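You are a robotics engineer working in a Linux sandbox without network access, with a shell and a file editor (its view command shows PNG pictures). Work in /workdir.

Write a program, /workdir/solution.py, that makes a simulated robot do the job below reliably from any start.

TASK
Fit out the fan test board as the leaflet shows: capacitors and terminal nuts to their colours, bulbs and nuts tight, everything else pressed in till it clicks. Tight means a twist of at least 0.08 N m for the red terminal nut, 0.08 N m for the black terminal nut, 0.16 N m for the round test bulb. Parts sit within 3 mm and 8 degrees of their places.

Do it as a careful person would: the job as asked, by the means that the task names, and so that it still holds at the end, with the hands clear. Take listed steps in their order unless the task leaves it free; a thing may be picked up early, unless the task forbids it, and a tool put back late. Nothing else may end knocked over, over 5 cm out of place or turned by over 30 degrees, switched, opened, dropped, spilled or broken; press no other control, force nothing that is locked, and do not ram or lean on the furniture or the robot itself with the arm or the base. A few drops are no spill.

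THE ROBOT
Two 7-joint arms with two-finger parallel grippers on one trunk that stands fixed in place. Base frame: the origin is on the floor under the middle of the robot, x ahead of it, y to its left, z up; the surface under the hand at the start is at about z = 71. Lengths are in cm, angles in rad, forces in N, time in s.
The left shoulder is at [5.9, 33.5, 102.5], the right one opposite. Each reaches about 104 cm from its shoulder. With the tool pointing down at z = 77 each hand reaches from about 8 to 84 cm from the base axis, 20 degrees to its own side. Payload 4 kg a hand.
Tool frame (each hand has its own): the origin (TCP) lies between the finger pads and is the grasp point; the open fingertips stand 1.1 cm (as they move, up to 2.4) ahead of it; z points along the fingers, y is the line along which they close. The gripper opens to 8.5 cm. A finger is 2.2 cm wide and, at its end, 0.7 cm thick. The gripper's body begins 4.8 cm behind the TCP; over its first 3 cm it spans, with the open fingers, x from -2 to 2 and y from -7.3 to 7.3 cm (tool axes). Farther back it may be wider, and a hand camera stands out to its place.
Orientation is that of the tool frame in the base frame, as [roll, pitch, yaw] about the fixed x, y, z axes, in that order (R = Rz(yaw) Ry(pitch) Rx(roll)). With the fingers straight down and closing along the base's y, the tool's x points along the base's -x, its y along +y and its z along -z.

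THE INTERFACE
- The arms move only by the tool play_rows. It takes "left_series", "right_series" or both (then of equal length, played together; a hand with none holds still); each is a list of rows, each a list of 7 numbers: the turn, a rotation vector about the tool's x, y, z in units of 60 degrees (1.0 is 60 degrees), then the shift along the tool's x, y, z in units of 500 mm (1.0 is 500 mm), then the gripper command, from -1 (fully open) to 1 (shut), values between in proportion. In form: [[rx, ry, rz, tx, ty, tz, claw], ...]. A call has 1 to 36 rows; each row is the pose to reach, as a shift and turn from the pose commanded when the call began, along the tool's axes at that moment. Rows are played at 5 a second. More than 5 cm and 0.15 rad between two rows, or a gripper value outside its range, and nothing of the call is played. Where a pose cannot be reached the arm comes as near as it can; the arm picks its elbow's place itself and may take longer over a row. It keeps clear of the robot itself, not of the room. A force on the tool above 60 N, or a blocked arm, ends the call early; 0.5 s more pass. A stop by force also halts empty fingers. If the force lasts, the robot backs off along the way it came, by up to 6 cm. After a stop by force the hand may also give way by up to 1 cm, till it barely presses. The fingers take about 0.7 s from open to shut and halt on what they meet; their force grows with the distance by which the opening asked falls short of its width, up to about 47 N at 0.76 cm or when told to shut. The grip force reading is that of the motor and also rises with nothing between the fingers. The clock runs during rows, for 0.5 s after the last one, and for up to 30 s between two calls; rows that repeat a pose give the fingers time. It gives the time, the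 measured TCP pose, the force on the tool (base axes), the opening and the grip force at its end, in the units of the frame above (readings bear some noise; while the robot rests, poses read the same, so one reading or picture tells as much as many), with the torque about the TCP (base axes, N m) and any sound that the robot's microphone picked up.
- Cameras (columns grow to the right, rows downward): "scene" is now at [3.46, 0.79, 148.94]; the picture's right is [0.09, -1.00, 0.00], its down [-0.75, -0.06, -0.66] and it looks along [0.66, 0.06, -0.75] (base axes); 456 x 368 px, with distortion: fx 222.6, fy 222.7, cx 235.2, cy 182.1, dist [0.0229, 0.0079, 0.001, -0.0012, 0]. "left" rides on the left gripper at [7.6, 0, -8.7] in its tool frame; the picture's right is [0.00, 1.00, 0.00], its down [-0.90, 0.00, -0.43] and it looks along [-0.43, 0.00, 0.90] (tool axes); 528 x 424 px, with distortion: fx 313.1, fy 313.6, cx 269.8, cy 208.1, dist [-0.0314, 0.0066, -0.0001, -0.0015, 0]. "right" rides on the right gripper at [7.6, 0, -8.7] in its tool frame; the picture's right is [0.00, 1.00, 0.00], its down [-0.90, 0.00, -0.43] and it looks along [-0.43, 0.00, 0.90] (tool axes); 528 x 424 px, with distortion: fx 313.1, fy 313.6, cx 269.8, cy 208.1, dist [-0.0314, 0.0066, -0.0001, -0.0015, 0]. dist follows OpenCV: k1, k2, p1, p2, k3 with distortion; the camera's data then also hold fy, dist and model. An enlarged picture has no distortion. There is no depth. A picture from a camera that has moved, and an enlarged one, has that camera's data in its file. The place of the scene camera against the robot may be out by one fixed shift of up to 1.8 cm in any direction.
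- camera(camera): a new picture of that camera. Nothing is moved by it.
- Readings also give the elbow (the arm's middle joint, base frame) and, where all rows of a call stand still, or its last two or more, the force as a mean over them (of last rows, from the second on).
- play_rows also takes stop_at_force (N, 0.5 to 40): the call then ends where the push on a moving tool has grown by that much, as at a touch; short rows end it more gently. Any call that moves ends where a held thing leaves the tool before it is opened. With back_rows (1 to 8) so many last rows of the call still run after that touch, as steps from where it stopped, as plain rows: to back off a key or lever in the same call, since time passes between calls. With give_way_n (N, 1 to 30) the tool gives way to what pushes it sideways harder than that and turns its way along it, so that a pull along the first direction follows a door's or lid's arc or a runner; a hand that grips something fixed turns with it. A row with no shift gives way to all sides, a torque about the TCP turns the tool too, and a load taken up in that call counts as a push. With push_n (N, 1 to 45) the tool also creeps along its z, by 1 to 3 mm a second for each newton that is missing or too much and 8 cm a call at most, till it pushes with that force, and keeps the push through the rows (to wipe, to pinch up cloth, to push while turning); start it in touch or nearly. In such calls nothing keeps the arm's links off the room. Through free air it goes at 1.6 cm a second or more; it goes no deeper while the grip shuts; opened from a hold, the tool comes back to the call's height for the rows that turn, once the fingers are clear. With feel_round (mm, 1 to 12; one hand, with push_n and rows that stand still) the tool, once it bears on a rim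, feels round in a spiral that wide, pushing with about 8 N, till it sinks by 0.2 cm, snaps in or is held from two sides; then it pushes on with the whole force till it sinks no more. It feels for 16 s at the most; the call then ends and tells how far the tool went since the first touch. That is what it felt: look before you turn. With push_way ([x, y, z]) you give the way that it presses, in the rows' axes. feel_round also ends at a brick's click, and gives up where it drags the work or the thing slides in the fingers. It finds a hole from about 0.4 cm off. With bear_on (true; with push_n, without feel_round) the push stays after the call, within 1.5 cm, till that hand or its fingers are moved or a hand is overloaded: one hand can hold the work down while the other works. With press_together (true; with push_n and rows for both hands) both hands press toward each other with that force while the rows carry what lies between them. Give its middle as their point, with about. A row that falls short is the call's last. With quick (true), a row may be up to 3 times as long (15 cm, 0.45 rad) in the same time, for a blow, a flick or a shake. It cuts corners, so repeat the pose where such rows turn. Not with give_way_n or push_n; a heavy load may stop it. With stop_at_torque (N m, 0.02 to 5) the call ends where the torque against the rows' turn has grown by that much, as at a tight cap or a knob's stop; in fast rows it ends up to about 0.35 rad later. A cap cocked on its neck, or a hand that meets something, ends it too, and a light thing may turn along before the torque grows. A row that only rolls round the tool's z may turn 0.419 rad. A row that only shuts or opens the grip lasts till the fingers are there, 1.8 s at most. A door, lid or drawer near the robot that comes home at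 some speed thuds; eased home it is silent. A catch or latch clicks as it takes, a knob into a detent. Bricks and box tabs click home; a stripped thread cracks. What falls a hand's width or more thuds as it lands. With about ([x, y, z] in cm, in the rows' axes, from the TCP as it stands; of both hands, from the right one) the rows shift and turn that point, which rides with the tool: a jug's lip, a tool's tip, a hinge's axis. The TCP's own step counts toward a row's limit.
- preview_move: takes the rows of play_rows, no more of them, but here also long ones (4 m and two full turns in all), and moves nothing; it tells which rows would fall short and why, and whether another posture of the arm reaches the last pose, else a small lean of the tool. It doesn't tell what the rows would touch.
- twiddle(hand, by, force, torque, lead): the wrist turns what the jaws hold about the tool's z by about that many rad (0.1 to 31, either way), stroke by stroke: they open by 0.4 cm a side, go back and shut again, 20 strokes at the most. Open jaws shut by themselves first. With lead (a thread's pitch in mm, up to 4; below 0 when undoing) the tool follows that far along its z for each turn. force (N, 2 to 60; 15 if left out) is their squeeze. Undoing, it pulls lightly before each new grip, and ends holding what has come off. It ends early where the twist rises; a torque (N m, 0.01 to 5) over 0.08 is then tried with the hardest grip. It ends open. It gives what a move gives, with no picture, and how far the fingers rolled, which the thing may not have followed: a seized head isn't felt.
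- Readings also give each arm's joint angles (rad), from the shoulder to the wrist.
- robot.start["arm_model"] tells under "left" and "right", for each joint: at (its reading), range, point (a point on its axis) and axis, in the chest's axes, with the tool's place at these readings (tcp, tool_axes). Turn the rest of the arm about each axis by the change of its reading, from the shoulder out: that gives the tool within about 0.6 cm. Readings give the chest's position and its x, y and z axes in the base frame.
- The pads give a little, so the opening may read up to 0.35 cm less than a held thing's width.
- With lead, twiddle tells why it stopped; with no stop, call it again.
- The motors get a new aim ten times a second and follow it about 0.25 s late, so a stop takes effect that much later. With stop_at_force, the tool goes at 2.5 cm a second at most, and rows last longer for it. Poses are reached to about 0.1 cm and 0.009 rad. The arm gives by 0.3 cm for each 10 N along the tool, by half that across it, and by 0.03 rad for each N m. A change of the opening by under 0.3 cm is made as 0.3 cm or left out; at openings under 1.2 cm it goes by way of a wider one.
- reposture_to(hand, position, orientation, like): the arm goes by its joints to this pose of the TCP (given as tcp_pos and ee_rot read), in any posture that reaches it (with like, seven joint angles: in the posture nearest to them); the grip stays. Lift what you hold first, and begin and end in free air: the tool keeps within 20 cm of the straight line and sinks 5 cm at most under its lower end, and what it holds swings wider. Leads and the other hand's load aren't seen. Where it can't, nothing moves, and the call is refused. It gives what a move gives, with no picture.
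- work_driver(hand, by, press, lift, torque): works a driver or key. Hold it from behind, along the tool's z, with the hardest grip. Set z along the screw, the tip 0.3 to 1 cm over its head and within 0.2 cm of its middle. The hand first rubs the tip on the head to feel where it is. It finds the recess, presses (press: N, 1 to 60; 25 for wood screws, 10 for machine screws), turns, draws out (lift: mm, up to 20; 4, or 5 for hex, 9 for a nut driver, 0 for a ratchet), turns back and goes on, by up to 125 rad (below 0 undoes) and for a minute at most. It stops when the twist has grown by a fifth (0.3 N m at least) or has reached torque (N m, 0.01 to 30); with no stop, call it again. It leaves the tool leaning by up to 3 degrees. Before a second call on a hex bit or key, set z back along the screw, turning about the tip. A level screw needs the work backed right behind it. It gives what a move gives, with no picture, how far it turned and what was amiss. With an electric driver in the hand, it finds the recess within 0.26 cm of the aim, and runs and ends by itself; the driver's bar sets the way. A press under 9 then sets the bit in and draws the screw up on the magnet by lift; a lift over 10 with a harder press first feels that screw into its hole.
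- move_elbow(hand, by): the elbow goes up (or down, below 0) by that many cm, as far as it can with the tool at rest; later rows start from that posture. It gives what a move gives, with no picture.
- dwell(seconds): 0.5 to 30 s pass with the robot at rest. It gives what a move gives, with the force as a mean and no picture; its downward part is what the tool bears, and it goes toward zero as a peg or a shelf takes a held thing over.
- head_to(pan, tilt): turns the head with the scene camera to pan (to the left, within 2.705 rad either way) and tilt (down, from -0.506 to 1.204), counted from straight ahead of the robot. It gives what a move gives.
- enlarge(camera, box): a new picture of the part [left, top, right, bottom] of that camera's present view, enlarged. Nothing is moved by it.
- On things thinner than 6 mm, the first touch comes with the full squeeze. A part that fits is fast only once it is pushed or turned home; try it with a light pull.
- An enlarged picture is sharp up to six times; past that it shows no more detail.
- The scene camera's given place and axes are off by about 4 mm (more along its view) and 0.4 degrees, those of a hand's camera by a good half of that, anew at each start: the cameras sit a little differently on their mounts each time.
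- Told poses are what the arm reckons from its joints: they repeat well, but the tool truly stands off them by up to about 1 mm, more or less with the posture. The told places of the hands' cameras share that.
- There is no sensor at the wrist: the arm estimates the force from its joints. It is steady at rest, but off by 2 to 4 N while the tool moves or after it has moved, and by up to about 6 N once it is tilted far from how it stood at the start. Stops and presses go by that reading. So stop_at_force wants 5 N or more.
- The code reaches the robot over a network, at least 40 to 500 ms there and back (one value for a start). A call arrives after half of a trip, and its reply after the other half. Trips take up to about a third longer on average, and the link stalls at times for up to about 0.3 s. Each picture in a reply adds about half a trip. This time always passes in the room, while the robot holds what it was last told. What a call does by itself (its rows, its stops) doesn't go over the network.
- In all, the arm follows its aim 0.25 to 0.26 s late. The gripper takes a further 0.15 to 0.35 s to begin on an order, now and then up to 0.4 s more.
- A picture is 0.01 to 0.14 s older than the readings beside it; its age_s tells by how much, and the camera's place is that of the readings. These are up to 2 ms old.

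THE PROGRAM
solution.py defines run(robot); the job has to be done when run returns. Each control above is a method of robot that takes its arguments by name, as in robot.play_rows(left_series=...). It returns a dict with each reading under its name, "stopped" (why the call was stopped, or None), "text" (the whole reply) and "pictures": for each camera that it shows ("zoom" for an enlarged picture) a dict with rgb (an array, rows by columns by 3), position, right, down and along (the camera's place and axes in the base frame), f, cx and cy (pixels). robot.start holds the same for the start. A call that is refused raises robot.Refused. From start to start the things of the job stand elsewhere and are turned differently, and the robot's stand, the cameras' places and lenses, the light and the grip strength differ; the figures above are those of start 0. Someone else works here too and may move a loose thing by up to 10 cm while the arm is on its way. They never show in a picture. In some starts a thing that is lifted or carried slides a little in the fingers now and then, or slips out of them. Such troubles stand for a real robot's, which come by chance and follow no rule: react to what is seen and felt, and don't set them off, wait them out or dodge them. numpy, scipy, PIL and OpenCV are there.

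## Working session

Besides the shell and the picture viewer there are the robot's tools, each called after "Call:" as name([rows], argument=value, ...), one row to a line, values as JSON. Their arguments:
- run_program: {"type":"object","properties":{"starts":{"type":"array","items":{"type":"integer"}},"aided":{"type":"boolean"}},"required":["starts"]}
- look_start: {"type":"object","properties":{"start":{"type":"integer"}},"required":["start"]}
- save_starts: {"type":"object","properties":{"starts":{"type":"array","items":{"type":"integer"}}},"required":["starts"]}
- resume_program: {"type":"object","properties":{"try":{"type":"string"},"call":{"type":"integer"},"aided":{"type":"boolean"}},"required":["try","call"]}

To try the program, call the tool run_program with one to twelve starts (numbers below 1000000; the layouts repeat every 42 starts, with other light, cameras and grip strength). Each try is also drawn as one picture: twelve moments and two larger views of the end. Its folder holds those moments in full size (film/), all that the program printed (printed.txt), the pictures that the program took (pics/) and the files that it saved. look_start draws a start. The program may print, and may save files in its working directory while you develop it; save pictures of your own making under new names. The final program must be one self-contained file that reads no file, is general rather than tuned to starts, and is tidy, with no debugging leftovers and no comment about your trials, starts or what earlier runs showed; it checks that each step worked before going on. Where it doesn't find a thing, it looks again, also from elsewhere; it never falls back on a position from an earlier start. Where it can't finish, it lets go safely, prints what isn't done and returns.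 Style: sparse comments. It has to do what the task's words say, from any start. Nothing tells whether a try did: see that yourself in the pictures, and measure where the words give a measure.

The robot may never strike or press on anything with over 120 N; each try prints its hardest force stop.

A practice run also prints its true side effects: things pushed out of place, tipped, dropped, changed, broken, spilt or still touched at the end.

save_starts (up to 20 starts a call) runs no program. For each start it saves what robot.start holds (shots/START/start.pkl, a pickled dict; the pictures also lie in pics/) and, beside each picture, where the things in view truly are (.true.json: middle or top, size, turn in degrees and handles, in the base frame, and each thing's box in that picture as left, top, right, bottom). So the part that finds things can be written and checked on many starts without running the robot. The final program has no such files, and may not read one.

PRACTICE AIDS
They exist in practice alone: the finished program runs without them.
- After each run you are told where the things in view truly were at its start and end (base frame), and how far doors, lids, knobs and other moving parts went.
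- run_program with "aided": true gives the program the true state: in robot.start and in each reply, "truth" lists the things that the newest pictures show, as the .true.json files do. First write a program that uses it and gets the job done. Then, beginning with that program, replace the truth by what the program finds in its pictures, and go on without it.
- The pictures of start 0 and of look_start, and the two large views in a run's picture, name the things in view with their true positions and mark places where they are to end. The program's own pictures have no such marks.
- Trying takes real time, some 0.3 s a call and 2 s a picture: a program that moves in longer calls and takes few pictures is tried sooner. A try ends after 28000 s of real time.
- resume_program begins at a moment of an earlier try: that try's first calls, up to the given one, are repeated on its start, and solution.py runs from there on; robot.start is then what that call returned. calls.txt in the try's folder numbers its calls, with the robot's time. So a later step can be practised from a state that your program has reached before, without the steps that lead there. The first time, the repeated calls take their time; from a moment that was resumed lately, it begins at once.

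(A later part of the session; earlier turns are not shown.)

View /workdir/runs/023_start26/film.png

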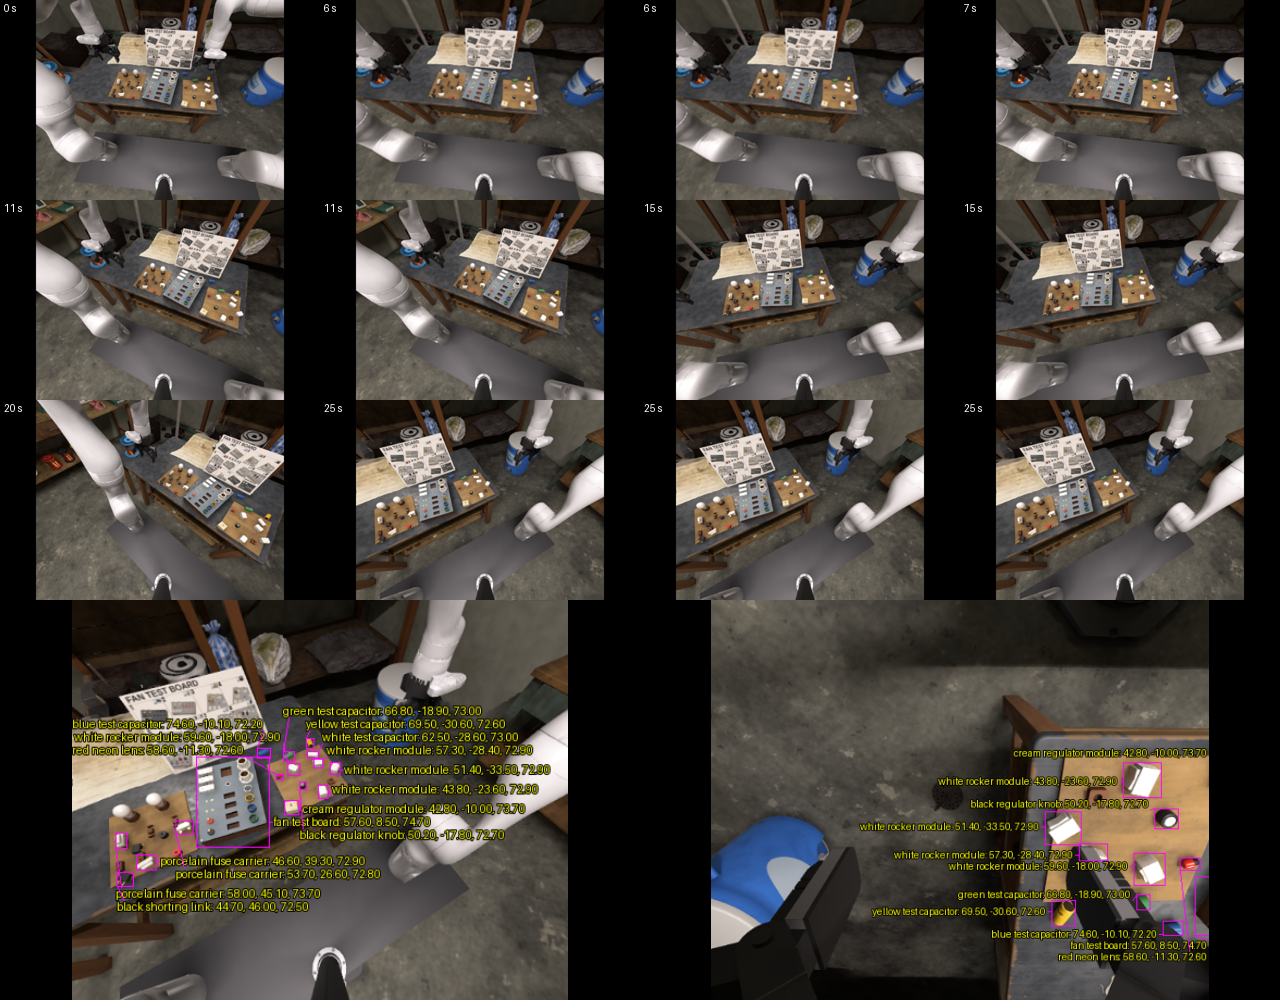

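```bash
cd /workdir; cat dev/a_geom.py dev/b_models.py
```

```text
"""Fits out the fan test board: finds the parts with the hand cameras, turns them upright and seats them."""
import contextlib
import functools
import itertools
import operator

import cv2
import numpy as np
from scipy.spatial import ConvexHull
from scipy.spatial.transform import Rotation

DEG = np.pi / 180
EX, EY, EZ = np.eye(3)
first_of = operator.itemgetter(0)

# Log ratios red to green and green to blue, their spreads, and the range of brightness.
PALETTE = {"any": (0, 0, 99, 99, 0, 999), "white": (0.04, 0.04, 0.06, 0.08, 105, 999),
           "cream": (0.1, 0.22, 0.08, 0.09, 70, 999), "black": (0.07, 0.04, 0.12, 0.15, 0, 95),
           "red": (1.15, 0.25, 0.33, 0.25, 0, 999), "yellow": (0.23, 1.2, 0.12, 0.33, 40, 999),
           "blue": (-0.42, -0.43, 0.22, 0.2, 0, 999), "green": (-0.52, 0.45, 0.22, 0.2, 0, 999),
           "brass": (0.25, 0.78, 0.13, 0.25, 0, 999), "steel": (0.06, 0.05, 0.13, 0.15, 45, 999),
           "brown": (0.5, 0.4, 0.12, 0.18, 0, 130), "plate": (-0.045, -0.04, 0.05, 0.05, 70, 210),
           "mat": (0.25, 0.37, 0.07, 0.1, 45, 180), "dark": (0.1, 0.12, 0.2, 0.3, 0, 85)}
COLOURS = list(PALETTE)


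# ---------------------------------------------------------------- poses

def unit(v):
    v = np.asarray(v, float)
    return v / (np.linalg.norm(v, axis=-1, keepdims=True) + 1e-12)


def turn(v):
    return Rotation.from_rotvec(v).as_matrix()


def about(axis, a):
    return turn(np.multiply.outer(np.asarray(a, float), axis))


def yaws(step, span=360):
    return about(EZ, np.arange(0, span, step) * DEG)


def rotvec(R):
    return Rotation.from_matrix(R).as_rotvec()


def angle(a, b):
    return float(np.arccos(np.clip(unit(a) @ unit(b), -1, 1)))


def swing(a, b):
    """The shortest rotation that takes direction a to direction b."""
    return turn(unit(np.cross(a, b)) * angle(a, b))


def pose(R=None, p=(0, 0, 0)):
    R = np.eye(3) if R is None else np.asarray(R)
    p = np.asarray(p, float)
    T = np.zeros(np.broadcast_shapes(R.shape[:-2], p.shape[:-1]) + (4, 4))
    T[..., :3, :3], T[..., :3, 3], T[..., 3, 3] = R, p, 1
    return T


def shift(x=0.0, y=0.0, z=0.0):
    return pose(None, (x, y, z))


def moved(T, d):
    return pose(T[:3, :3], T[:3, 3] + d)


def inv(T):
    Rt = np.swapaxes(T[..., :3, :3], -1, -2)
    return pose(Rt, -(Rt @ T[..., :3, 3:])[..., 0])


def apply(T, P):
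    return P @ np.swapaxes(T[..., :3, :3], -1, -2) + (T[:3, 3] if T.ndim == 2 else T[..., None, :3, 3])


def frame(z, y):
    z = unit(z)
    y = unit(y - z * (z @ y))
    return np.stack([np.cross(y, z), y, z], 1)


def gap(A, B):
    return float(np.linalg.norm(A[:3, 3] - B[:3, 3])), float(np.linalg.norm(rotvec(A[:3, :3].T @ B[:3, :3])))


def between(A, B, t):
    return pose(A[:3, :3] @ turn(rotvec(A[:3, :3].T @ B[:3, :3]) * t), A[:3, 3] + (B[:3, 3] - A[:3, 3]) * t)


def spaced(length, step, least=1):
    n = max(least, int(round(length / step + 0.013)))
    return (np.arange(n) + 0.5) / n


# ---------------------------------------------------------------- shapes

class Shape:
    """A rigid thing made of convex pieces, with the edges and the coloured skin that a camera sees of it."""

    def __init__(self, step=0.22):
        self.step = step
        self.hulls, self.corners, self.edge_rows, self.limb_rows, self.skin_rows = [], [], [], [], []
        self.globe = None

    def _hull(self, V):
        planes = ConvexHull(V).equations
        self.hulls.append(planes[np.unique(planes.round(4), axis=0, return_index=True)[1]])
        self.corners.append(np.asarray(V))

    def _edges(self, P, T, n1, n2, colour, radius=0.0, flat=False):
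        rows = np.zeros((len(P), 15))
        for k, v in enumerate((P, T, n1, n2)):
            rows[:, 3 * k:3 * k + 3] = v
        rows[:, 12:] = radius, flat, COLOURS.index(colour)
        self.edge_rows.append(rows)

    def _skin(self, P, n, colour, weight=1):
        rows = np.zeros((len(P), 8))
        rows[:, :3], rows[:, 3:6], rows[:, 6:] = P, n, (COLOURS.index(colour), weight)
        self.skin_rows.append(rows)

    def line(self, a, b, n1, n2, colour, radius=0.0, flat=False):
        a, b = np.asarray(a, float), np.asarray(b, float)
        t = spaced(np.linalg.norm(b - a), self.step)[:, None]
        self._edges(a + (b - a) * t, unit(b - a), n1, n2, colour, radius, flat)

    def block(self, size, centre, colour, radius=0.0, R=np.eye(3), edges=True):
        half, centre = np.array(size) / 2, np.asarray(centre, float)
        signs = np.array(list(itertools.product((-1, 1), repeat=3)))
        bevels = np.eye(3) if radius else [0]
        self._hull(centre + np.concatenate([signs * (half - radius + radius * b) for b in bevels]) @ R.T)
        if not edges:
            return self
        core = R * (half - radius)
        for i, j, k in ((0, 1, 2), (1, 2, 0), (2, 0, 1)):
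            for a, b in itertools.product((-1, 1), repeat=2):
                mid = centre + a * core[:, j] + b * core[:, k]
                self.line(mid - core[:, i], mid + core[:, i], a * R[:, j], b * R[:, k], colour, radius)
            u, v = (2 * spaced(size[m], 2.2 * self.step) - 1 for m in (j, k))
            patch = np.array([s * core[:, j] + t * core[:, k] for s in u for t in v])
            for a in (-1, 1):
                self._skin(centre + a * half[i] * R[:, i] + patch, a * R[:, i], colour)
        return self

    def _round(self, r, step):
        phi = 2 * np.pi * spaced(2 * np.pi * r, step, 8)
        return np.stack([np.cos(phi), np.sin(phi), 0 * phi], 1)

    def lathe(self, profile, colour, at=(0, 0), hull=True, bare=()):
        """A solid of revolution; the profile lists (radius, height) from the bottom up."""
        at = np.array([*at, 0.0])
        pts = np.array([(0, profile[0][1]), *profile, (0, profile[-1][1])], float)
        d = np.diff(pts, axis=0)
        normals = unit(np.stack([d[:, 1], -d[:, 0]], 1))
        if hull:
            self._hull(np.concatenate([at + self._round(1, 0.39) * r + z * EZ for r, z in profile]))
        for k, (nr, nz) in enumerate(normals):
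            length = np.linalg.norm(d[k])
            if k and pts[k, 0] > 0.1 and normals[k - 1] @ normals[k] < 0.9:
                e = self._round(pts[k, 0], self.step)
                self._edges(at + e * pts[k, 0] + pts[k, 1] * EZ, np.cross(EZ, e),
                            e * normals[k - 1, 0] + EZ * normals[k - 1, 1], e * nr + EZ * nz, colour)
            if length < 0.05:
                continue
            if nr > 0.05:
                for r, z in pts[k] + d[k] * spaced(length, self.step)[:, None]:
                    self.limb_rows += [[*at[:2], r, z, nr, nz, side, COLOURS.index(colour)] for side in (-1, 1)]
            if k not in bare and length > 0.25:
                for r, z in pts[k] + d[k] * spaced(length, 2.2 * self.step)[:, None]:
                    e = self._round(r, 2.2 * self.step)
                    self._skin(at + e * r + z * EZ, e * nr + EZ * nz, colour)
        return self

    def ball(self, r, z, colour):
        k = np.arange(160) + 0.5
        up, phi = 1 - k / 80, k * np.pi * (3 - 5 ** 0.5)
        n = np.stack([np.sqrt(1 - up ** 2) * np.cos(phi), np.sqrt(1 - up ** 2) * np.sin(phi), up], 1)
        self._hull(n * r + z * EZ)
        self._skin(n * r + z * EZ, n, colour)
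        self.globe = (r, z * EZ, COLOURS.index(colour))
        return self

    def disc(self, r, z, colour, at=(0, 0), up=1, weight=0, rim=True):
        """A round patch or the mouth of a hole on a level face; weight is how much its colour counts."""
        e, at = self._round(r, self.step), np.array([*at, z])
        if rim:
            self._edges(at + e * r, np.cross(up * EZ, e), up * EZ, up * EZ, colour, flat=True)
        if weight:
            self._skin(at + self._round(r / 2, self.step) * r / 2, up * EZ, colour, weight)
        return self

    def window(self, size, centre, colour, corner=0.0, grain=0.0):
        """A rectangular patch or the mouth of a slot on a level face; grain spaces its skin."""
        half = np.array([*size, 0.0]) / 2
        for out in (EX, EY, -EX, -EY):
            mid, along = centre + half * out, (half - corner) * np.cross(EZ, out)
            self.line(mid - along, mid + along, EZ, EZ, colour, flat=True)
        if grain:
            patch = itertools.product(2 * spaced(size[0], grain) - 1, 2 * spaced(size[1], grain) - 1, [0])
            self._skin(centre + half * np.array(list(patch)), EZ, colour)
        return self

    def finish(self):
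        def outside(P):
            return ~np.any([(P @ h[:, :3].T + h[:, 3]).max(1) < -0.01 for h in self.hulls], 0)

        def stack(rows, n):
            return np.vstack([np.zeros((0, n))] + [np.atleast_2d(r) for r in rows])

        e, s = stack(self.edge_rows, 15), stack(self.skin_rows, 8)
        self.edges = e[outside(e[:, :3] + unit(e[:, 6:9] + e[:, 9:12]) * (e[:, 12:13] + 0.05))]
        self.skin = s[outside(s[:, :3] + s[:, 3:6] * 0.05)]
        self.limbs = stack(self.limb_rows, 8)
        self.points = np.concatenate(self.corners)
        self.low, self.high = self.points.min(0), self.points.max(0)
        self.middle = (self.low + self.high) / 2
        self.reach = np.linalg.norm(self.points - self.middle, axis=1).max()
        self.centres = np.array([V.mean(0) for V in self.corners])
        self.radii = np.array([np.linalg.norm(V - V.mean(0), axis=1).max() for V in self.corners])
        return self

    def hides(self, P, eye, margin=0.03):
        """Which points lie behind or inside the shape, seen from eye; a negative margin grows the shape."""
        hidden, ray, to = np.zeros(len(P), bool), eye - P, eye - self.centres
        near = (to ** 2).sum(1) - (unit(ray) @ to.T) ** 2 < (self.radii + abs(margin)) ** 2
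        for k in np.nonzero(near.any(0))[0]:
            h, i = self.hulls[k], near[:, k]
            d, v = P[i] @ h[:, :3].T + h[:, 3] + margin, ray[i] @ h[:, :3].T
            t = -d / np.where(np.abs(v) < 1e-9, 1e-9, v)
            hidden[i] |= np.where(v < 0, t, 0).max(1).clip(0) < np.where(v >= 0, t, 1).min(1).clip(None, 1)
        return hidden

    def distance(self, P):
        return np.min([(P @ h[:, :3].T + h[:, 3]).max(-1) for h in self.hulls], 0)

    def contour(self, eye, every=1):
        """Per eye: edge points, their outward normals across the view, their role and their colour.

        The role is 0 for unseen, 1 for a crease, 2 for a mark and 3 for the outline."""
        eye = eye[..., None, :]
        e, m = self.edges[::every], self.limbs[(np.arange(len(self.limbs)) // 2) % every == 0]
        ray = unit(eye - e[:, :3])
        s1, s2 = (ray * e[:, 6:9]).sum(-1), (ray * e[:, 9:12]).sum(-1)
        rim = (s1 > 0) != (s2 > 0)
        role = np.where(rim, 3, np.where(np.minimum(s1, s2) > 0.12, 1 + e[:, 13], 0))
        out = unit(np.where(rim, np.abs(s2), 1)[..., None] * e[:, 6:9]
                   + np.where(rim, np.abs(s1), 1)[..., None] * e[:, 9:12])
        across = np.cross(e[:, 3:6], ray)
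        role = np.where((across ** 2).sum(-1) > 0.08, role, 0)
        across = unit(across) * np.where(((across * out).sum(-1) < 0) & (e[:, 13] == 0), -1, 1)[..., None]
        d = eye[..., :2] - m[:, :2]
        rho = np.linalg.norm(d, axis=-1) + 1e-9
        c = (m[:, 2] - m[:, 5] / m[:, 4] * (eye[..., 2] - m[:, 3])) / rho
        phi = np.arctan2(d[..., 1], d[..., 0]) + m[:, 6] * np.arccos(c.clip(-1, 1))
        cos, sin = np.cos(phi), np.sin(phi)
        limb = np.stack([m[:, 0] + m[:, 2] * cos, m[:, 1] + m[:, 2] * sin, m[:, 3] + 0 * cos], -1)
        normal = np.stack([m[:, 4] * cos, m[:, 4] * sin, m[:, 5] + 0 * cos], -1)
        found = [(e[:, :3] + out * e[:, 12:13], across, role, e[:, 14]),
                 (limb, normal, np.where(np.abs(c) < 0.995, 3, 0), m[:, 7])]
        if self.globe:
            r, centre, colour = self.globe
            ray, ring = unit(eye - centre), self._round(r, self.step * every)
            side = unit(np.cross(ray, [0.013, 0.007, 1]))
            s = r / np.linalg.norm(eye - centre, axis=-1, keepdims=True)
            normal = (ring[:, :1] * side + ring[:, 1:2] * np.cross(ray, side)) * np.sqrt(1 - s * s) + ray * s
            limb = centre + r * normal
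            found.append((limb, normal, np.where(normal[..., 2] > -0.75, 3, 0), np.full(len(ring), colour)))
        P, M, role, colour = zip(*found)
        return (np.concatenate(P, -2), np.concatenate(M, -2),
                np.concatenate(role, -1).astype(int), np.concatenate(colour).astype(int))



# ---------------------------------------------------------------- the things of the job

ROW = 7.2
BAYS = -0.4 - 4.3 * np.arange(4)
FUSE_BAYS = 4.6 + 4.2 * np.arange(3)
TERMINALS = {"red": -9.2, "black": -13.5}
SOCKETS = (5.5, 12.2)
RING_COLOURS = ("white", "yellow", "blue", "green")
TABLE_HEIGHT, BOARD_HEIGHT, MAT_HEIGHT = 71.0, 4.5, 0.8


def board_shape():
    """Origin in the middle of the plate's top, x away from the robot."""
    s = Shape(0.3).block((22, 32, BOARD_HEIGHT), (0, 0, -BOARD_HEIGHT / 2), "any", edges=False)
    s.window((22, 32), (0, 0, 0), "plate", 0.6, 2.0).window((4.02, 4.42), (0, 11.2, 0), "brown", 0.1, 1.2)
    s.disc(0.6, 0.01, "any", (0, 5)).disc(0.9, 0.01, "any", (0, 5))
    for y, colour in zip(BAYS, RING_COLOURS):
        s.window((4.02, 2.22), (0, y, 0), "brown", 0.1, 1.1)
        s.lathe([(1.5, 0), (1.5, 1.4)], colour, (ROW, y), bare=(0, 2)).disc(1.22, 1.4, "any", (ROW, y))
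    for y, x in itertools.product(BAYS[:2], (-0.95, 0.95)):
        s.disc(0.19, 0.01, "any", (x - ROW, y)).disc(0.41, 0.01, "brass", (x - ROW, y))
    for colour, y in TERMINALS.items():
        s.lathe([(1.1, 0), (1.1, 0.5)], colour, (-ROW, y)).lathe([(0.3, 0.5), (0.3, 1.8)], "brass", (-ROW, y))
    for y in FUSE_BAYS:
        s.block((5.2, 2.4, 1.4), (-ROW, y, 0.7), "any", edges=False)
        s.window((5.2, 2.4), (-ROW, y, 1.4), "white", 0.4, 1.2)
    for y in SOCKETS:
        s.lathe([(2.7, 0), (2.7, 0.4)], "white", (ROW, y))
        s.lathe([(1.9, 0.4), (1.9, 2.95)], "white", (ROW, y), bare=(2,)).disc(1.47, 2.95, "any", (ROW, y))
    return s.finish()


def rocker_shape():
    s = Shape().block((4.0, 2.2, 2.6), (0, 0, 1.3), "white", 0.06)
    for k in (-1, 1):
        s.block((1.9, 1.6, 0.6), (0.6 * k, 0, 2.68), "white", R=turn(-0.13 * k * EY))
    return s.finish()


def regulator_shape():
    s = Shape().block((4.0, 4.4, 2.6), (0, 0, 1.3), "cream", 0.06)
    return s.lathe([(0.3, 2.6), (0.3, 3.8)], "steel").finish()


def knob_shape():
    s = Shape(0.18).lathe([(1.3, 0), (1.22, 1.68), (0.98, 1.8)], "black", bare=(3,))
    return s.disc(0.79, 1.8, "white", weight=3).finish()


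def lens_shape():
    s = Shape(0.14).lathe([(0.5, 0), (0.6, 0.1), (0.6, 0.97)], "black")
    return s.lathe([(0.85, 0.97), (0.85, 1.9), (0.62, 2.45), (0.1, 2.6)], "red").finish()


def capacitor_shape(colour):
    s = Shape().lathe([(1.2, 0), (1.2, 4.44), (1.07, 4.6)], colour, bare=(0, 3))
    return s.disc(0.98, 4.6, "dark", weight=8).disc(0.98, 0, colour, up=-1, weight=8, rim=False).finish()


def fuse_shape():
    s = Shape(0.2).block((4.6, 2.0, 1.4), (0, 0, 0.7), "white", 0.3).block((3.3, 1.2, 1.3), (0, 0, 1.75), "white", 0.3)
    for x in (-1.4, 1.4):
        s.block((0.8, 0.12, 1.3), (x, 0, -0.45), "brass")
    return s.finish()


def link_shape():
    s = Shape(0.18).block((3.2, 1.4, 2.3), (0, 0, 1.05), "black", 0.25)
    for x in (-0.95, 0.95):
        s.lathe([(0.08, -1.3), (0.19, -1.1), (0.19, 0.1)], "brass", (x, 0))
    return s.finish()


def nut_shape(colour):
    s = Shape(0.18).lathe([(1.24, 0), (1.24, 1.6)], colour)
    return s.disc(0.41, 1.6, "any").disc(0.41, 0, "any", up=-1).finish()


def bulb_shape():
    s = Shape(0.22).lathe([(0.45, 0), (1.3, 0.68), (1.3, 2.56)], "steel").lathe([(1.28, 2.56), (1.63, 3.9)], "white")
    return s.ball(2.25, 5.35, "white").finish()


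MAT_SIZE = (27.0, 25.5)
HOLDERS = {"lens": [(-7.5, -7.5)], "fuse": [(0.5, -8), (0.5, 0), (0.5, 8)], "link": [(-8, 3.5), (-8, 9.5)],
           "bulb": [(9.5, -5), (9.5, 5)]}


def mat_shape(side):
    """Origin in the middle of the top; the holders stand on it."""
    s = Shape(0.4).block((*MAT_SIZE, MAT_HEIGHT), (0, 0, -MAT_HEIGHT / 2), "any", edges=False)
    s.window(MAT_SIZE, (0, 0, 0), "mat", 0.3, 2.5)
    if side == "right":
        return s.block((2.6, 2.6, 1.05), (*HOLDERS["lens"][0], 0.525), "brown", 0.1).finish()
    for (x, y), (dx, length) in itertools.product(HOLDERS["fuse"], ((-2.12, 0.4), (0, 1.6), (2.12, 0.4))):
        s.block((length, 1.6, 1.3), (x + dx, y, 0.65), "brown", 0.08)
    for at in HOLDERS["link"]:
        s.block((3.4, 1.6, 1.3), (*at, 0.65), "brown", 0.1)
    for at in HOLDERS["bulb"]:
        s.lathe([(1.97, 0), (1.97, 2.0)], "brown", at, bare=(0, 2))
    return s.finish()


def fingertip(opening):
    """How far the fingertips stand ahead of the TCP."""
    return 1.08 + 0.95 * (np.sqrt(5.715 ** 2 - (opening / 2 - 0.49) ** 2) - 4.3)


def hand_boxes(opening):
    """The gripper as boxes (size, centre, axes) in the tool frame, the fingers first."""
    def bar(a, b, width, thickness):
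        a, b = np.array([0, *a]), np.array([0, *b])
        length = np.linalg.norm(b - a) + 0.6 * thickness
        return (width, thickness, length), (a + b) / 2, frame(b - a, np.cross(b - a, EX))

    h, t, crank, level = opening / 2, fingertip(opening), (8.5 - opening) / 8.5 * 0.8 - 0.12, np.eye(3)
    boxes = []
    for s in (-1, 1):
        heel, knee = (s * (h + 2.57), t - 5.1), (s * (3.06 + 3.17 * np.cos(crank)), 3.17 * np.sin(crank) - 8.36)
        boxes += [((2.2, 0.75, 3.75), (0, s * (h + 0.375), t - 1.875), level),
                  ((1.4, 0.6, 3.95), (0, s * (h + 1.0), t - 2.325), level),
                  bar((s * (h + 0.9), t - 4.2), heel, 2.7, 1.5),
                  bar((s * (h + 0.8), t - 4.5), (s * 1.32, -7.76), 3.9, 1.2),
                  bar(heel, knee, 2.7, 1.4), bar(knee, (s * 3.06, -8.36), 2.0, 1.4)]
    boxes += [((4.0, 7.5, 4), (0, 0, -8.6), level), ((7.2, 7.2, 5), (0, 0, -11.4), level),
              ((8.4, 8.4, 16), (0, 0, -22), level), ((2.6, 2.6, 2.6), (8.2, 0, -9.9), turn(-0.445 * EY)),
              ((4.6, 1.2, 1.0), (5.4, 0, -11.6), turn(-0.5 * EY)), ((4.4, 9.2, 2.6), (6, 0, -15.4), level),
              ((2.2, 3.6, 3.8), (-4.9, 0, -10), level)]
    return [tuple(np.array(v, float) for v in box) for box in boxes]


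@functools.lru_cache(None)
def hand_shape(opening):
    s = Shape()
    for size, centre, R in hand_boxes(opening)[:13]:
        s.block(size, centre, "any", R=R, edges=False)
    return s.finish()


UPRIGHT, ON_SIDE, ON_END, UPSIDE_DOWN = np.eye(3), turn(90 * DEG * EX), turn(90 * DEG * EY), turn(180 * DEG * EX)


class Kind:
    """A sort of part, with the ways it may lie: the usual ones and those after a fall."""

    def __init__(self, name, shape, colour, is_round, usual, fallen, in_holder=None):
        self.name, self.shape, self.colour, self.round = name, shape, COLOURS.index(colour), is_round
        self.family = name.split()[-1]
        self.usual, self.rests, self.in_holder = usual, usual + fallen, in_holder
        self.twins = pose(yaws(15 if is_round else 180))
        inside = np.stack(np.meshgrid(*[np.arange(a + 0.1, b, 0.25) for a, b in zip(shape.low, shape.high)]), -1)
        self.core = inside[shape.distance(inside) < -0.2]

    def differ(self, A, B):
        """The shift and the turn between two poses, leaving out what makes no difference to the part."""
        turned = angle(A[:3, 2], B[:3, 2]) if self.round else min(gap(A @ S, B)[1] for S in self.twins)
        return np.linalg.norm(apply(A, self.shape.middle) - apply(B, self.shape.middle)), turned


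KINDS = {k.name: k for k in [
    Kind("rocker", rocker_shape(), "white", False, [UPRIGHT, ON_SIDE], [ON_END, UPSIDE_DOWN]),
    Kind("regulator", regulator_shape(), "cream", False, [UPRIGHT], [ON_SIDE, ON_END, turn(148 * DEG * EX)]),
    Kind("knob", knob_shape(), "black", True, [UPRIGHT], [ON_SIDE, UPSIDE_DOWN]),
    Kind("lens", lens_shape(), "red", True, [ON_SIDE], [UPRIGHT], 0.05),
    *[Kind(c + " capacitor", capacitor_shape(c), c, True, [ON_SIDE, UPRIGHT], [UPSIDE_DOWN]) for c in RING_COLOURS],
    Kind("fuse", fuse_shape(), "white", False, [ON_SIDE], [ON_END, UPSIDE_DOWN, turn(48 * DEG * EX)], 1.3),
    Kind("link", link_shape(), "black", False, [ON_SIDE], [ON_END, UPSIDE_DOWN], 1.3),
    *[Kind(c + " nut", nut_shape(c), c, True, [UPRIGHT], [ON_SIDE]) for c in ("red", "black")],
    Kind("bulb", bulb_shape(), "white", True, [turn(79 * DEG * EX)], [], 0.1)]}
BOARD, MATS = board_shape(), {side: mat_shape(side) for side in ("right", "left")}
```

```bash
cd /workdir; cat dev/c_vision.py
```

```text
# ---------------------------------------------------------------- vision

def colour_table():
    r, g, b = np.meshgrid(*[np.arange(4.0, 256, 8) + 10] * 3, indexing="ij")
    rg, gb, light = np.log(r / g).ravel(), np.log(g / b).ravel(), np.log((r + g + b) / 3).ravel()
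    grain = 3 / np.exp(light) + 0.11 * ((np.maximum(r, g).ravel() - 238) / 16).clip(0, 1)
    table = []
    for u, v, su, sv, dark, bright in PALETTE.values():
        far = ((rg - u) / np.hypot(su, grain)) ** 2 + ((gb - v) / np.hypot(sv, grain)) ** 2
        beyond = np.maximum(np.log(dark + 10) - light, light - np.log(bright + 10)).clip(0) / 0.15
        table.append(1 / (1 + (far / 2.5) ** 2 + beyond ** 2))
    return np.array(table, np.float32)


LIKE = colour_table()
DEBUG = []  #D


def colour_index(rgb):
    k = np.minimum(rgb, 255).astype(np.int32) >> 3
    return (k[..., 0] << 10) + (k[..., 1] << 5) + k[..., 2]


class View:
    """An undistorted picture with its camera's pose and what stood before the lens."""

    def __init__(self, picture, T=None, balance=(1, 1, 1), blinds=()):
        self.f, self.centre = picture["f"], np.array([picture["cx"], picture["cy"]])
        self.T = told_pose(picture) if T is None else T
        self.blinds = list(blinds)
        rgb = picture["rgb"]
        if "dist" in picture:
            told, wanted = (np.c_[np.diag([self.f, fy, 1])[:, :2], [*self.centre, 1]] for fy in (picture["fy"], self.f))
            rgb = cv2.undistort(rgb, told, np.array(picture["dist"]), None, wanted)
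        self.rgb = cv2.GaussianBlur(rgb.astype(np.float32) * np.float32(balance), (0, 0), 0.7)
        self.size = np.array(rgb.shape[1::-1])

    @property
    def eye(self):
        return self.T[:3, 3]

    def project(self, P):
        c = (P - self.eye) @ self.T[:3, :3]
        return c[..., :2] / np.maximum(c[..., 2:], 0.1) * self.f + self.centre

    def shows(self, uv, border=5):
        return ((uv > border) & (uv < self.size - border)).all(-1)

    def sample(self, uv):
        grid = np.float32(uv.reshape(len(uv), -1, 2))
        return cv2.remap(self.rgb, grid, None, cv2.INTER_LINEAR, borderMode=cv2.BORDER_REPLICATE).reshape(
            *uv.shape[:-1], 3)

    def profiles(self, X, M, steps, apart):
        """The colours on three lines side by side through each point X along M, and the middle line's pixels."""
        uv = self.project(X)
        across = (self.project(X + 0.01 * M) - uv) * 100
        aside = (unit(across[:, ::-1] * [1, -1]) * apart)[:, None, None] * np.array([-1, 0, 1])[:, None, None]
        line = uv[:, None] + across[:, None] * steps[:, None]
        return self.sample(line[:, None] + aside), line

    def colours(self, P):
        return self.sample(self.project(P)) if len(P) else np.zeros((0, 3))

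    def likeness(self, P, colour):
        return LIKE[colour, colour_index(self.colours(P))]

    def clear(self, P, others, margin=-0.08):
        """Which points are in the picture and hidden by none of the other things."""
        seen = self.shows(self.project(P))
        for shape, T in [*self.blinds, *others]:
            back = inv(T)
            seen[seen] = ~shape.hides(apply(back, P[seen]), apply(back, self.eye), margin)
        return seen


def told_pose(picture):
    return pose(turn(rotvec(np.stack([picture[k] for k in ("right", "down", "along")], 1))), picture["position"])


def in_line(shape, T, view, others):
    """Those of the other things that stand near the line of sight."""
    to = apply(T, shape.middle) - view.eye
    return [(s, U) for s, U in others if U is not T
            and np.linalg.norm(np.cross(apply(U, s.middle) - view.eye, unit(to))) < s.reach + shape.reach]


def open_edges(shape, T, view, others, every):
    """Caps the edges' roles: at 0 where they are hidden, at a crease where a white part lies behind its own outline."""
    eye = apply(inv(T), view.eye)
    P, M, role, colour = shape.contour(eye, every)
    seen = role > 0
    lifted = P[seen] + M[seen] * 0.04 * (role[seen] == 3)[:, None] + unit(eye - P[seen]) * 0.15
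    seen[seen] = ~shape.hides(lifted, eye) & view.clear(apply(T, lifted), others)
    inner = seen & (role == 3) & (colour == COLOURS.index("white")) & (shape.reach < 5)
    inner[inner] = shape.hides(2 * (P + 0.15 * M)[inner] - eye, eye)
    return 3 * seen - 2 * inner


def find_edges(view, X, M, role, colour, span):
    """For each model edge point, how far out along its normal the picture's edge lies, and how sure that is."""
    pixel = np.linalg.norm(X - view.eye, axis=1).mean() / view.f
    n = int(np.clip(span / pixel, 3, 12))
    step = max(pixel, span / n)
    s = np.arange(-n - 3, n + 4) * step
    lines, line = view.profiles(X, M, s, 1.5 * step / pixel)
    profile = lines.mean(1)
    rise = np.linalg.norm(profile[:, 2:] - profile[:, :-2], axis=-1)
    a, b, c = rise[:, 1:-3], rise[:, 2:-2], rise[:, 3:-1]
    like = LIKE[colour[:, None], colour_index(profile)]
    inner, outer = np.maximum(like[:, :-6], like[:, 1:-5]), np.minimum(like[:, 6:], like[:, 5:-1])
    tint = (0.15 + 0.85 * inner) * np.where(role[:, None] == 1, 0.15 + 0.85 * outer,
                                            1 - 0.5 * outer * (colour[:, None] > 0))
    contrast = b / (profile[:, 3:-3].mean(-1) + 30)
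    worth = ((b >= c) & (b > a)) * tint * ((contrast - 0.03) / 0.15).clip(0, 1)
    k = (worth * contrast ** 0.3 * np.exp(-0.5 * (s[3:-3] / (0.7 * span + 0.5 * pixel)) ** 2)).argmax(1)
    i = np.arange(len(X))
    offset = s[3:-3][k] + step * (0.5 * (a - c)[i, k] / np.minimum((a - 2 * b + c)[i, k], -1e-6)).clip(-1, 1)
    return offset, worth[i, k] * view.shows(line[i, k + 3]), pixel


def belief(shift_by, turn_by, axes=np.eye(3)):
    """The information matrix of a pose known to within these shifts and turns about the given axes."""
    info = np.zeros((6, 6))
    for k, spread in ((0, shift_by), (3, turn_by)):
        info[k:k + 3, k:k + 3] = axes / (np.ones(3) * spread) ** 2 @ axes.T
    return info


def fit(shape, T, views, spans, info, others=(), every=1, play=0.04, mount=None):
    """Moves the shape onto the pictures' edges. With mount, the cameras' common error is solved for too."""
    first, nudges = T, np.zeros((len(views), 2))
    others = [in_line(shape, T, v, others) for v in views]
    size, drift = 12 + 2 * len(views), np.zeros(6)
    for n, span in enumerate(spans):
        if n % 3 == 0:
            seen = [open_edges(shape, T, v, o, every) for v, o in zip(views, others)]
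        centre, rows = apply(T, shape.middle), [np.zeros((0, size + 3))]
        for k, view in enumerate(views):
            U = moved(T, view.T[:3, :2] @ nudges[k])
            P, M, role, colour = shape.contour(apply(inv(U), view.eye), every)
            role = np.minimum(role, seen[k])
            use = role > 0
            if use.sum() < 3:
                continue
            X, M, axes = apply(U, P[use]), M[use] @ T[:3, :3].T, view.T[:3, :3]
            offset, worth, pixel = find_edges(view, X, M, role[use], colour[use], span)
            row = np.zeros((len(X), size + 3))
            row[:, :3], row[:, 3:6] = M, np.cross(X - centre, M)
            row[:, 6:9], row[:, 9:12] = -M @ axes, -np.cross(X - view.eye, M) @ axes
            row[:, 12 + 2 * k:14 + 2 * k] = M @ axes[:, :2]
            row[:, -3], row[:, -1] = offset, 0.3 * span + 0.5 * pixel
            row[:, -2] = worth * np.where(role[use] == 1, 0.3, 1) * every / (pixel + 0.04 + 0.3 * span) ** 2
            rows.append(row)
        rows = np.vstack(rows)
        J, (offset, worth, scale) = rows[:, :size], rows[:, size:].T
        prior = np.diag(np.r_[np.zeros(6), np.full(6, 1e12 if mount is None else 0), np.full(size - 12, play ** -2)])
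        prior[:6, :6] = info
        prior[6:12, 6:12] += 0 if mount is None else mount
        pull = -prior @ np.r_[centre - apply(first, shape.middle), rotvec(T[:3, :3] @ first[:3, :3].T), drift,
                              nudges.ravel()]
        d, weight = np.zeros(size), worth
        for _ in range(4):
            d = np.linalg.solve(J.T @ (J * weight[:, None]) + prior, J.T @ (weight * offset) + pull)
            weight = worth / (1 + ((offset - J @ d) / scale) ** 2) ** 2
        T = pose(turn(d[3:6]), centre + d[:3]) @ moved(T, -centre)
        nudges += d[12:].reshape(-1, 2)
        if mount is not None:
            drift += d[6:12]
            for view in views:
                view.T = view.T @ pose(turn(d[9:12]), d[6:9])
    return T


def judge(shape, T, views, others=(), colour=None):
    """How well the pictures bear out the shape at this pose, from 0 to 1."""
    edge, skin, spill = np.zeros((3, 2)) + [0, 2]
    for view in views:
        near, eye = in_line(shape, T, view, others), apply(inv(T), view.eye)
        P, M, role, hue = shape.contour(eye)
        role = np.minimum(role, open_edges(shape, T, view, near, 1))
        if np.count_nonzero(role) < 3:
            continue
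        P, M, role, hue = (a[role > 0] for a in (P, M, role, hue))
        X, M = apply(T, P), M @ T[:3, :3].T
        offset, worth, pixel = find_edges(view, X, M, role, hue, 0.12)
        weight = np.where(role == 1, 0.15, 1)
        edge += weight @ (worth ** 0.5 * np.exp(-(offset / (0.07 + 0.6 * pixel)) ** 2)), weight.sum()
        beside = (X + M * (0.15 + 2 * pixel))[(role == 3) & (hue == colour)]
        beside = beside[view.clear(beside, near)]
        spill += view.likeness(beside, colour).sum(), len(beside)
        P, hue = shape.skin[:, :3], shape.skin[:, 6].astype(int)
        facing = (unit(eye - P) * shape.skin[:, 3:6]).sum(1)
        use = (facing > 0.15) & ~shape.hides(P + unit(eye - P) * 0.1, eye) & view.clear(apply(T, P), near)
        weight = (facing * shape.skin[:, 7])[use]
        skin += weight @ view.likeness(apply(T, P[use]), hue[use]), weight.sum()
    DEBUG[:] = edge[0] / edge[1], skin[0] / skin[1], spill[0] / spill[1], edge[1]  #D
    return edge[0] / (edge[1] + 3) * skin[0] / skin[1] * (1 - 0.3 * spill[0] / spill[1])


def support(shape, T, view, others, doubt=1.0, leeway=0.05):
    """Whatever the colours: the length of the shape's edges that a close picture shows, less what it lacks."""
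    P, M, role, _ = shape.contour(apply(inv(T), view.eye))
    role = np.minimum(role, open_edges(shape, T, view, in_line(shape, T, view, others), 1))
    if np.count_nonzero(role) < 3:
        return -99.0
    X, M, role = apply(T, P[role > 0]), M[role > 0] @ T[:3, :3].T, role[role > 0]
    pixel = np.linalg.norm(X - view.eye, axis=1).mean() / view.f
    s = np.arange(-6, 7) * max(pixel, 0.02)
    lines = view.profiles(X, M, s, 2.5 * s[7] / pixel)[0]
    profile = lines.mean(1)
    rise = np.linalg.norm(profile[:, 2:] - profile[:, :-2], axis=-1)
    peak, astray = rise[:, 1:-1], 1.2 * np.linalg.norm(lines[:, 2, 2:-2] - lines[:, 0, 2:-2], axis=-1)
    found = ((peak >= rise[:, 2:]) & (peak > rise[:, :-2])) * peak ** 2 / (peak ** 2 + astray ** 2 + 1e-9)
    found *= ((peak / (profile[:, 2:-2].mean(-1) + 30) - 0.012) / 0.06).clip(0, 1) * np.exp(-(s[2:-2] / leeway) ** 2)
    gain, loss = np.array([(0, 0), (1, 0.05), (3.8, 1.6), (2.9, 1.4)])[role].T
    return shape.step * np.where(np.abs(M @ view.T[:3, 0]) > 0.8, 0.5, 1) @ (gain * found.max(1) - doubt * loss)


def slopes(image):
    """Per pixel, the squared strength of the edge, and its direction as a vector at twice the angle."""
    gx, gy = (cv2.Sobel(image, cv2.CV_32F, *d, scale=0.25) for d in ((1, 0), (0, 1)))
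    xx, xy, yy = (gx * gx).sum(2), (gx * gy).sum(2), (gy * gy).sum(2)
    return xx + yy, np.dstack([xx - yy, 2 * xy])


def has_slid(shape, before, T, view):
    """Whether the edges of a held part, at T in the earlier picture, have shifted in the later one."""
    middle = apply(inv(before.T) @ T, shape.middle)
    cells = np.stack(np.meshgrid(np.arange(-150, 150), np.arange(-195, 195), 0), -1)[:, :, 0]
    plane, fields = middle + cells * shape.reach / 130, []
    for v in (before, view):
        strength, heading = slopes(cv2.GaussianBlur(np.log(v.sample(v.project(apply(v.T, plane))) + 20), (0, 0), 1.3))
        fields.append(heading / (strength[..., None] + 0.0016))
    P = apply(before.T, plane[1::3, 1::3].reshape(-1, 3) * (1 + 1.5 / middle[2]))
    on_part = shape.hides(apply(inv(T), 2 * P - before.eye), apply(inv(T), before.eye), -0.07)
    on_part &= before.clear(P, [], -0.15)
    pattern = fields[0] * np.kron(on_part.reshape(130, 100), np.ones((3, 3), np.float32))[..., None]
    match = cv2.matchTemplate(fields[1], pattern[45:-45, 4:-4], cv2.TM_CCORR) / ((pattern ** 2).sum() + 1e-6)
    GATE[:] = match[44:47, 3:6].max(), match.max()  #D
    return match[44:47, 3:6].max() < max(0.91 * match.max(), 0.2)


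GATE = []  #D


class Cues:
    """Maps of a picture for the search: one for each colour and one for each direction of edge."""

    PAD, BINS = 70, 8

    def __init__(self, view, slack):
        self.view = view
        layers = [LIKE[k, colour_index(view.rgb)] for k in range(len(COLOURS))]
        strength, heading = slopes(view.rgb)
        strength = ((np.sqrt(strength) / (view.rgb.mean(2) + 30) - 0.04) / 0.25).clip(0, 1)
        heading = 0.5 * np.arctan2(heading[..., 1], heading[..., 0])
        for k in range(self.BINS):
            layers.append(strength * np.cos(heading - np.float32(k * np.pi / self.BINS)) ** 8)
        free = np.ones(view.rgb.shape[:2], np.uint8)
        for shape, T in view.blinds:
            for corners in shape.corners:
                if (apply(inv(view.T) @ T, corners)[:, 2] > 1).all():
                    cv2.fillConvexPoly(free, cv2.convexHull(np.int32(view.project(apply(T, corners)))), 0)
        self.free = np.pad(cv2.erode(free, np.ones((5, 5), np.uint8)), self.PAD) > 0
        self.maps = np.stack([np.where(self.free, np.pad(cv2.GaussianBlur(m, (0, 0), slack), self.PAD) * 255, 70)
                              .astype(np.uint8) for m in layers])

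    def cells(self, P):
        uv = np.rint(self.view.project(P)).astype(int).clip(-self.PAD, self.view.size + self.PAD - 1) + self.PAD
        return uv[..., 1] * self.free.shape[1] + uv[..., 0]

    def probes(self, shape, R, centre, colour, every):
        """For the shape at centre in each turn R: cells to read, and their weights as edge, skin and surroundings."""
        view = self.view
        eye = (view.eye - centre) @ R + shape.middle
        P, M, role, hue = shape.contour(eye, every)
        skin = shape.skin[::(every + 1) // 2]
        facing = (unit(eye[:, None] - skin[:, :3]) * skin[:, 3:6]).sum(-1).clip(0) * (skin[:, 6] > 0) * skin[:, 7]
        X, beside, on = (centre + (Q - shape.middle) @ R.transpose(0, 2, 1) for Q in (P, P + 0.45 * M, skin[:, :3]))
        d = view.project(beside) - view.project(X)
        heading = np.rint(np.arctan2(d[..., 1], d[..., 0]) / np.pi * self.BINS).astype(int) % self.BINS
        for Q, layer, weight in ((X, len(COLOURS) + heading, np.array([0, 0.2, 1, 1])[role]),
                                 (on, skin[:, 6].astype(int), facing), (beside, colour, (role == 3) * (hue == colour))):
            weight = np.float32(weight * view.shows(view.project(Q)))
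            keep = np.argsort(-weight, 1)[:, :max(1, (weight > 0).sum(1).max())]
            yield (np.take_along_axis(a, keep, 1) for a in (self.cells(Q) + layer * self.free.size, weight))


def scan(shape, colour, R, centres, cues, every, gate=0.0):
    """Scores of the shape for each place of its middle and each turn."""
    scores = np.zeros((len(centres), len(R)), np.float32)
    cells = np.array([c.cells(centres) for c in cues], int)
    seen = np.array([c.free.take(k) for c, k in zip(cues, cells)])
    like = np.array([c.maps[colour].take(k) for c, k in zip(cues, cells)]) / 255
    likely = np.nonzero((like * seen).sum(0) > gate * np.maximum(seen.sum(0), min(2, len(cues))) - 1e-9)[0]
    tiles = (centres[likely, :2] // 6) @ [1, 1000]
    for tile in np.unique(tiles):
        i = likely[tiles == tile]
        middle, sums = centres[i].mean(0), np.zeros((2, 3, len(i), len(R)), np.float32)
        for c, cell, counts in zip(cues, cells[:, i], seen[:, i] | (gate == 0)):
            if counts.any():
                for n, (probe, weight) in enumerate(c.probes(shape, R, middle, colour, every)):
                    found = c.maps.take((cell[counts] - c.cells(middle))[:, None, None] + probe, mode="clip")
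                    sums[0, n, counts] += np.einsum("nkp,kp->nk", found, weight) / 255
                    sums[1, n, counts] += weight.sum(1)
        edge, skin, spill = sums[0] / (sums[1] + 3)
        scores[i] = edge * skin * (1 - 0.5 * spill)
    return scores


def grid(centre, radius, step):
    steps = np.arange(-radius, radius + 1e-6, step)
    return np.stack(np.meshgrid(steps, steps, 0), -1).reshape(-1, 3) + centre


def locate(shape, colour, T, views, radius, swivel, others=()):
    """Seeks a large level thing within radius and swivel of the pose T; gives its score and its pose."""
    colour, R = COLOURS.index(colour), about(EZ, np.arange(-swivel, swivel + 1, 3) * DEG) @ T[:3, :3]
    centres = grid(apply(T, shape.middle), radius, 0.8)
    scores = scan(shape, colour, R, centres, [Cues(v, 2.0) for v in views], 5)
    found = []
    for _ in range(3):
        n, k = np.unravel_index(scores.argmax(), scores.shape)
        scores[np.linalg.norm(centres - centres[n], axis=1) < 2] = 0
        U = fit(shape, pose(R[k], centres[n] - R[k] @ shape.middle), views, (1.2, 1, 0.7, 0.5, 0.3, 0.2),
                belief((3, 3, 0.05), (0.001, 0.001, 0.1)), others, 2, 0.15)
        found.append((judge(shape, U, views, others, colour), U))
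    return max(found, key=first_of)


def guesses(kind, places, cues, most):
    """The likeliest poses of a part. Places lists how it may rest, how that leans, and on which ground points."""
    shape, found = kind.shape, []
    for rest, lean, ground in places:
        on_axis = abs(rest[2, 2]) > 0.99
        R = lean @ yaws(360 if on_axis and kind.round else 12, 180 if on_axis else 360) @ rest
        centres = ground + lean[:, 2] * ((shape.middle - shape.points) @ rest[2]).max()
        scores = scan(shape, kind.colour, R, centres, cues, 3, 0.3)
        alike = np.einsum("aij,bij->ab", R, R) > 1 + 2 * np.cos(40 * DEG)
        for _ in range(most):
            if scores.max(initial=0) < 0.03:
                break
            n, k = np.unravel_index(scores.argmax(), scores.shape)
            found.append((scores[n, k], pose(R[k], centres[n] - R[k] @ shape.middle)))
            scores[np.linalg.norm(centres - centres[n], axis=1) < 1.5] *= ~alike[k]
    best = []
    for _, T in sorted(found, key=lambda f: -f[0]):
        if len(best) < most and all(np.any(np.greater(kind.differ(T, U), (0.7, 0.2))) for U in best):
            best.append(T)
    return best
```

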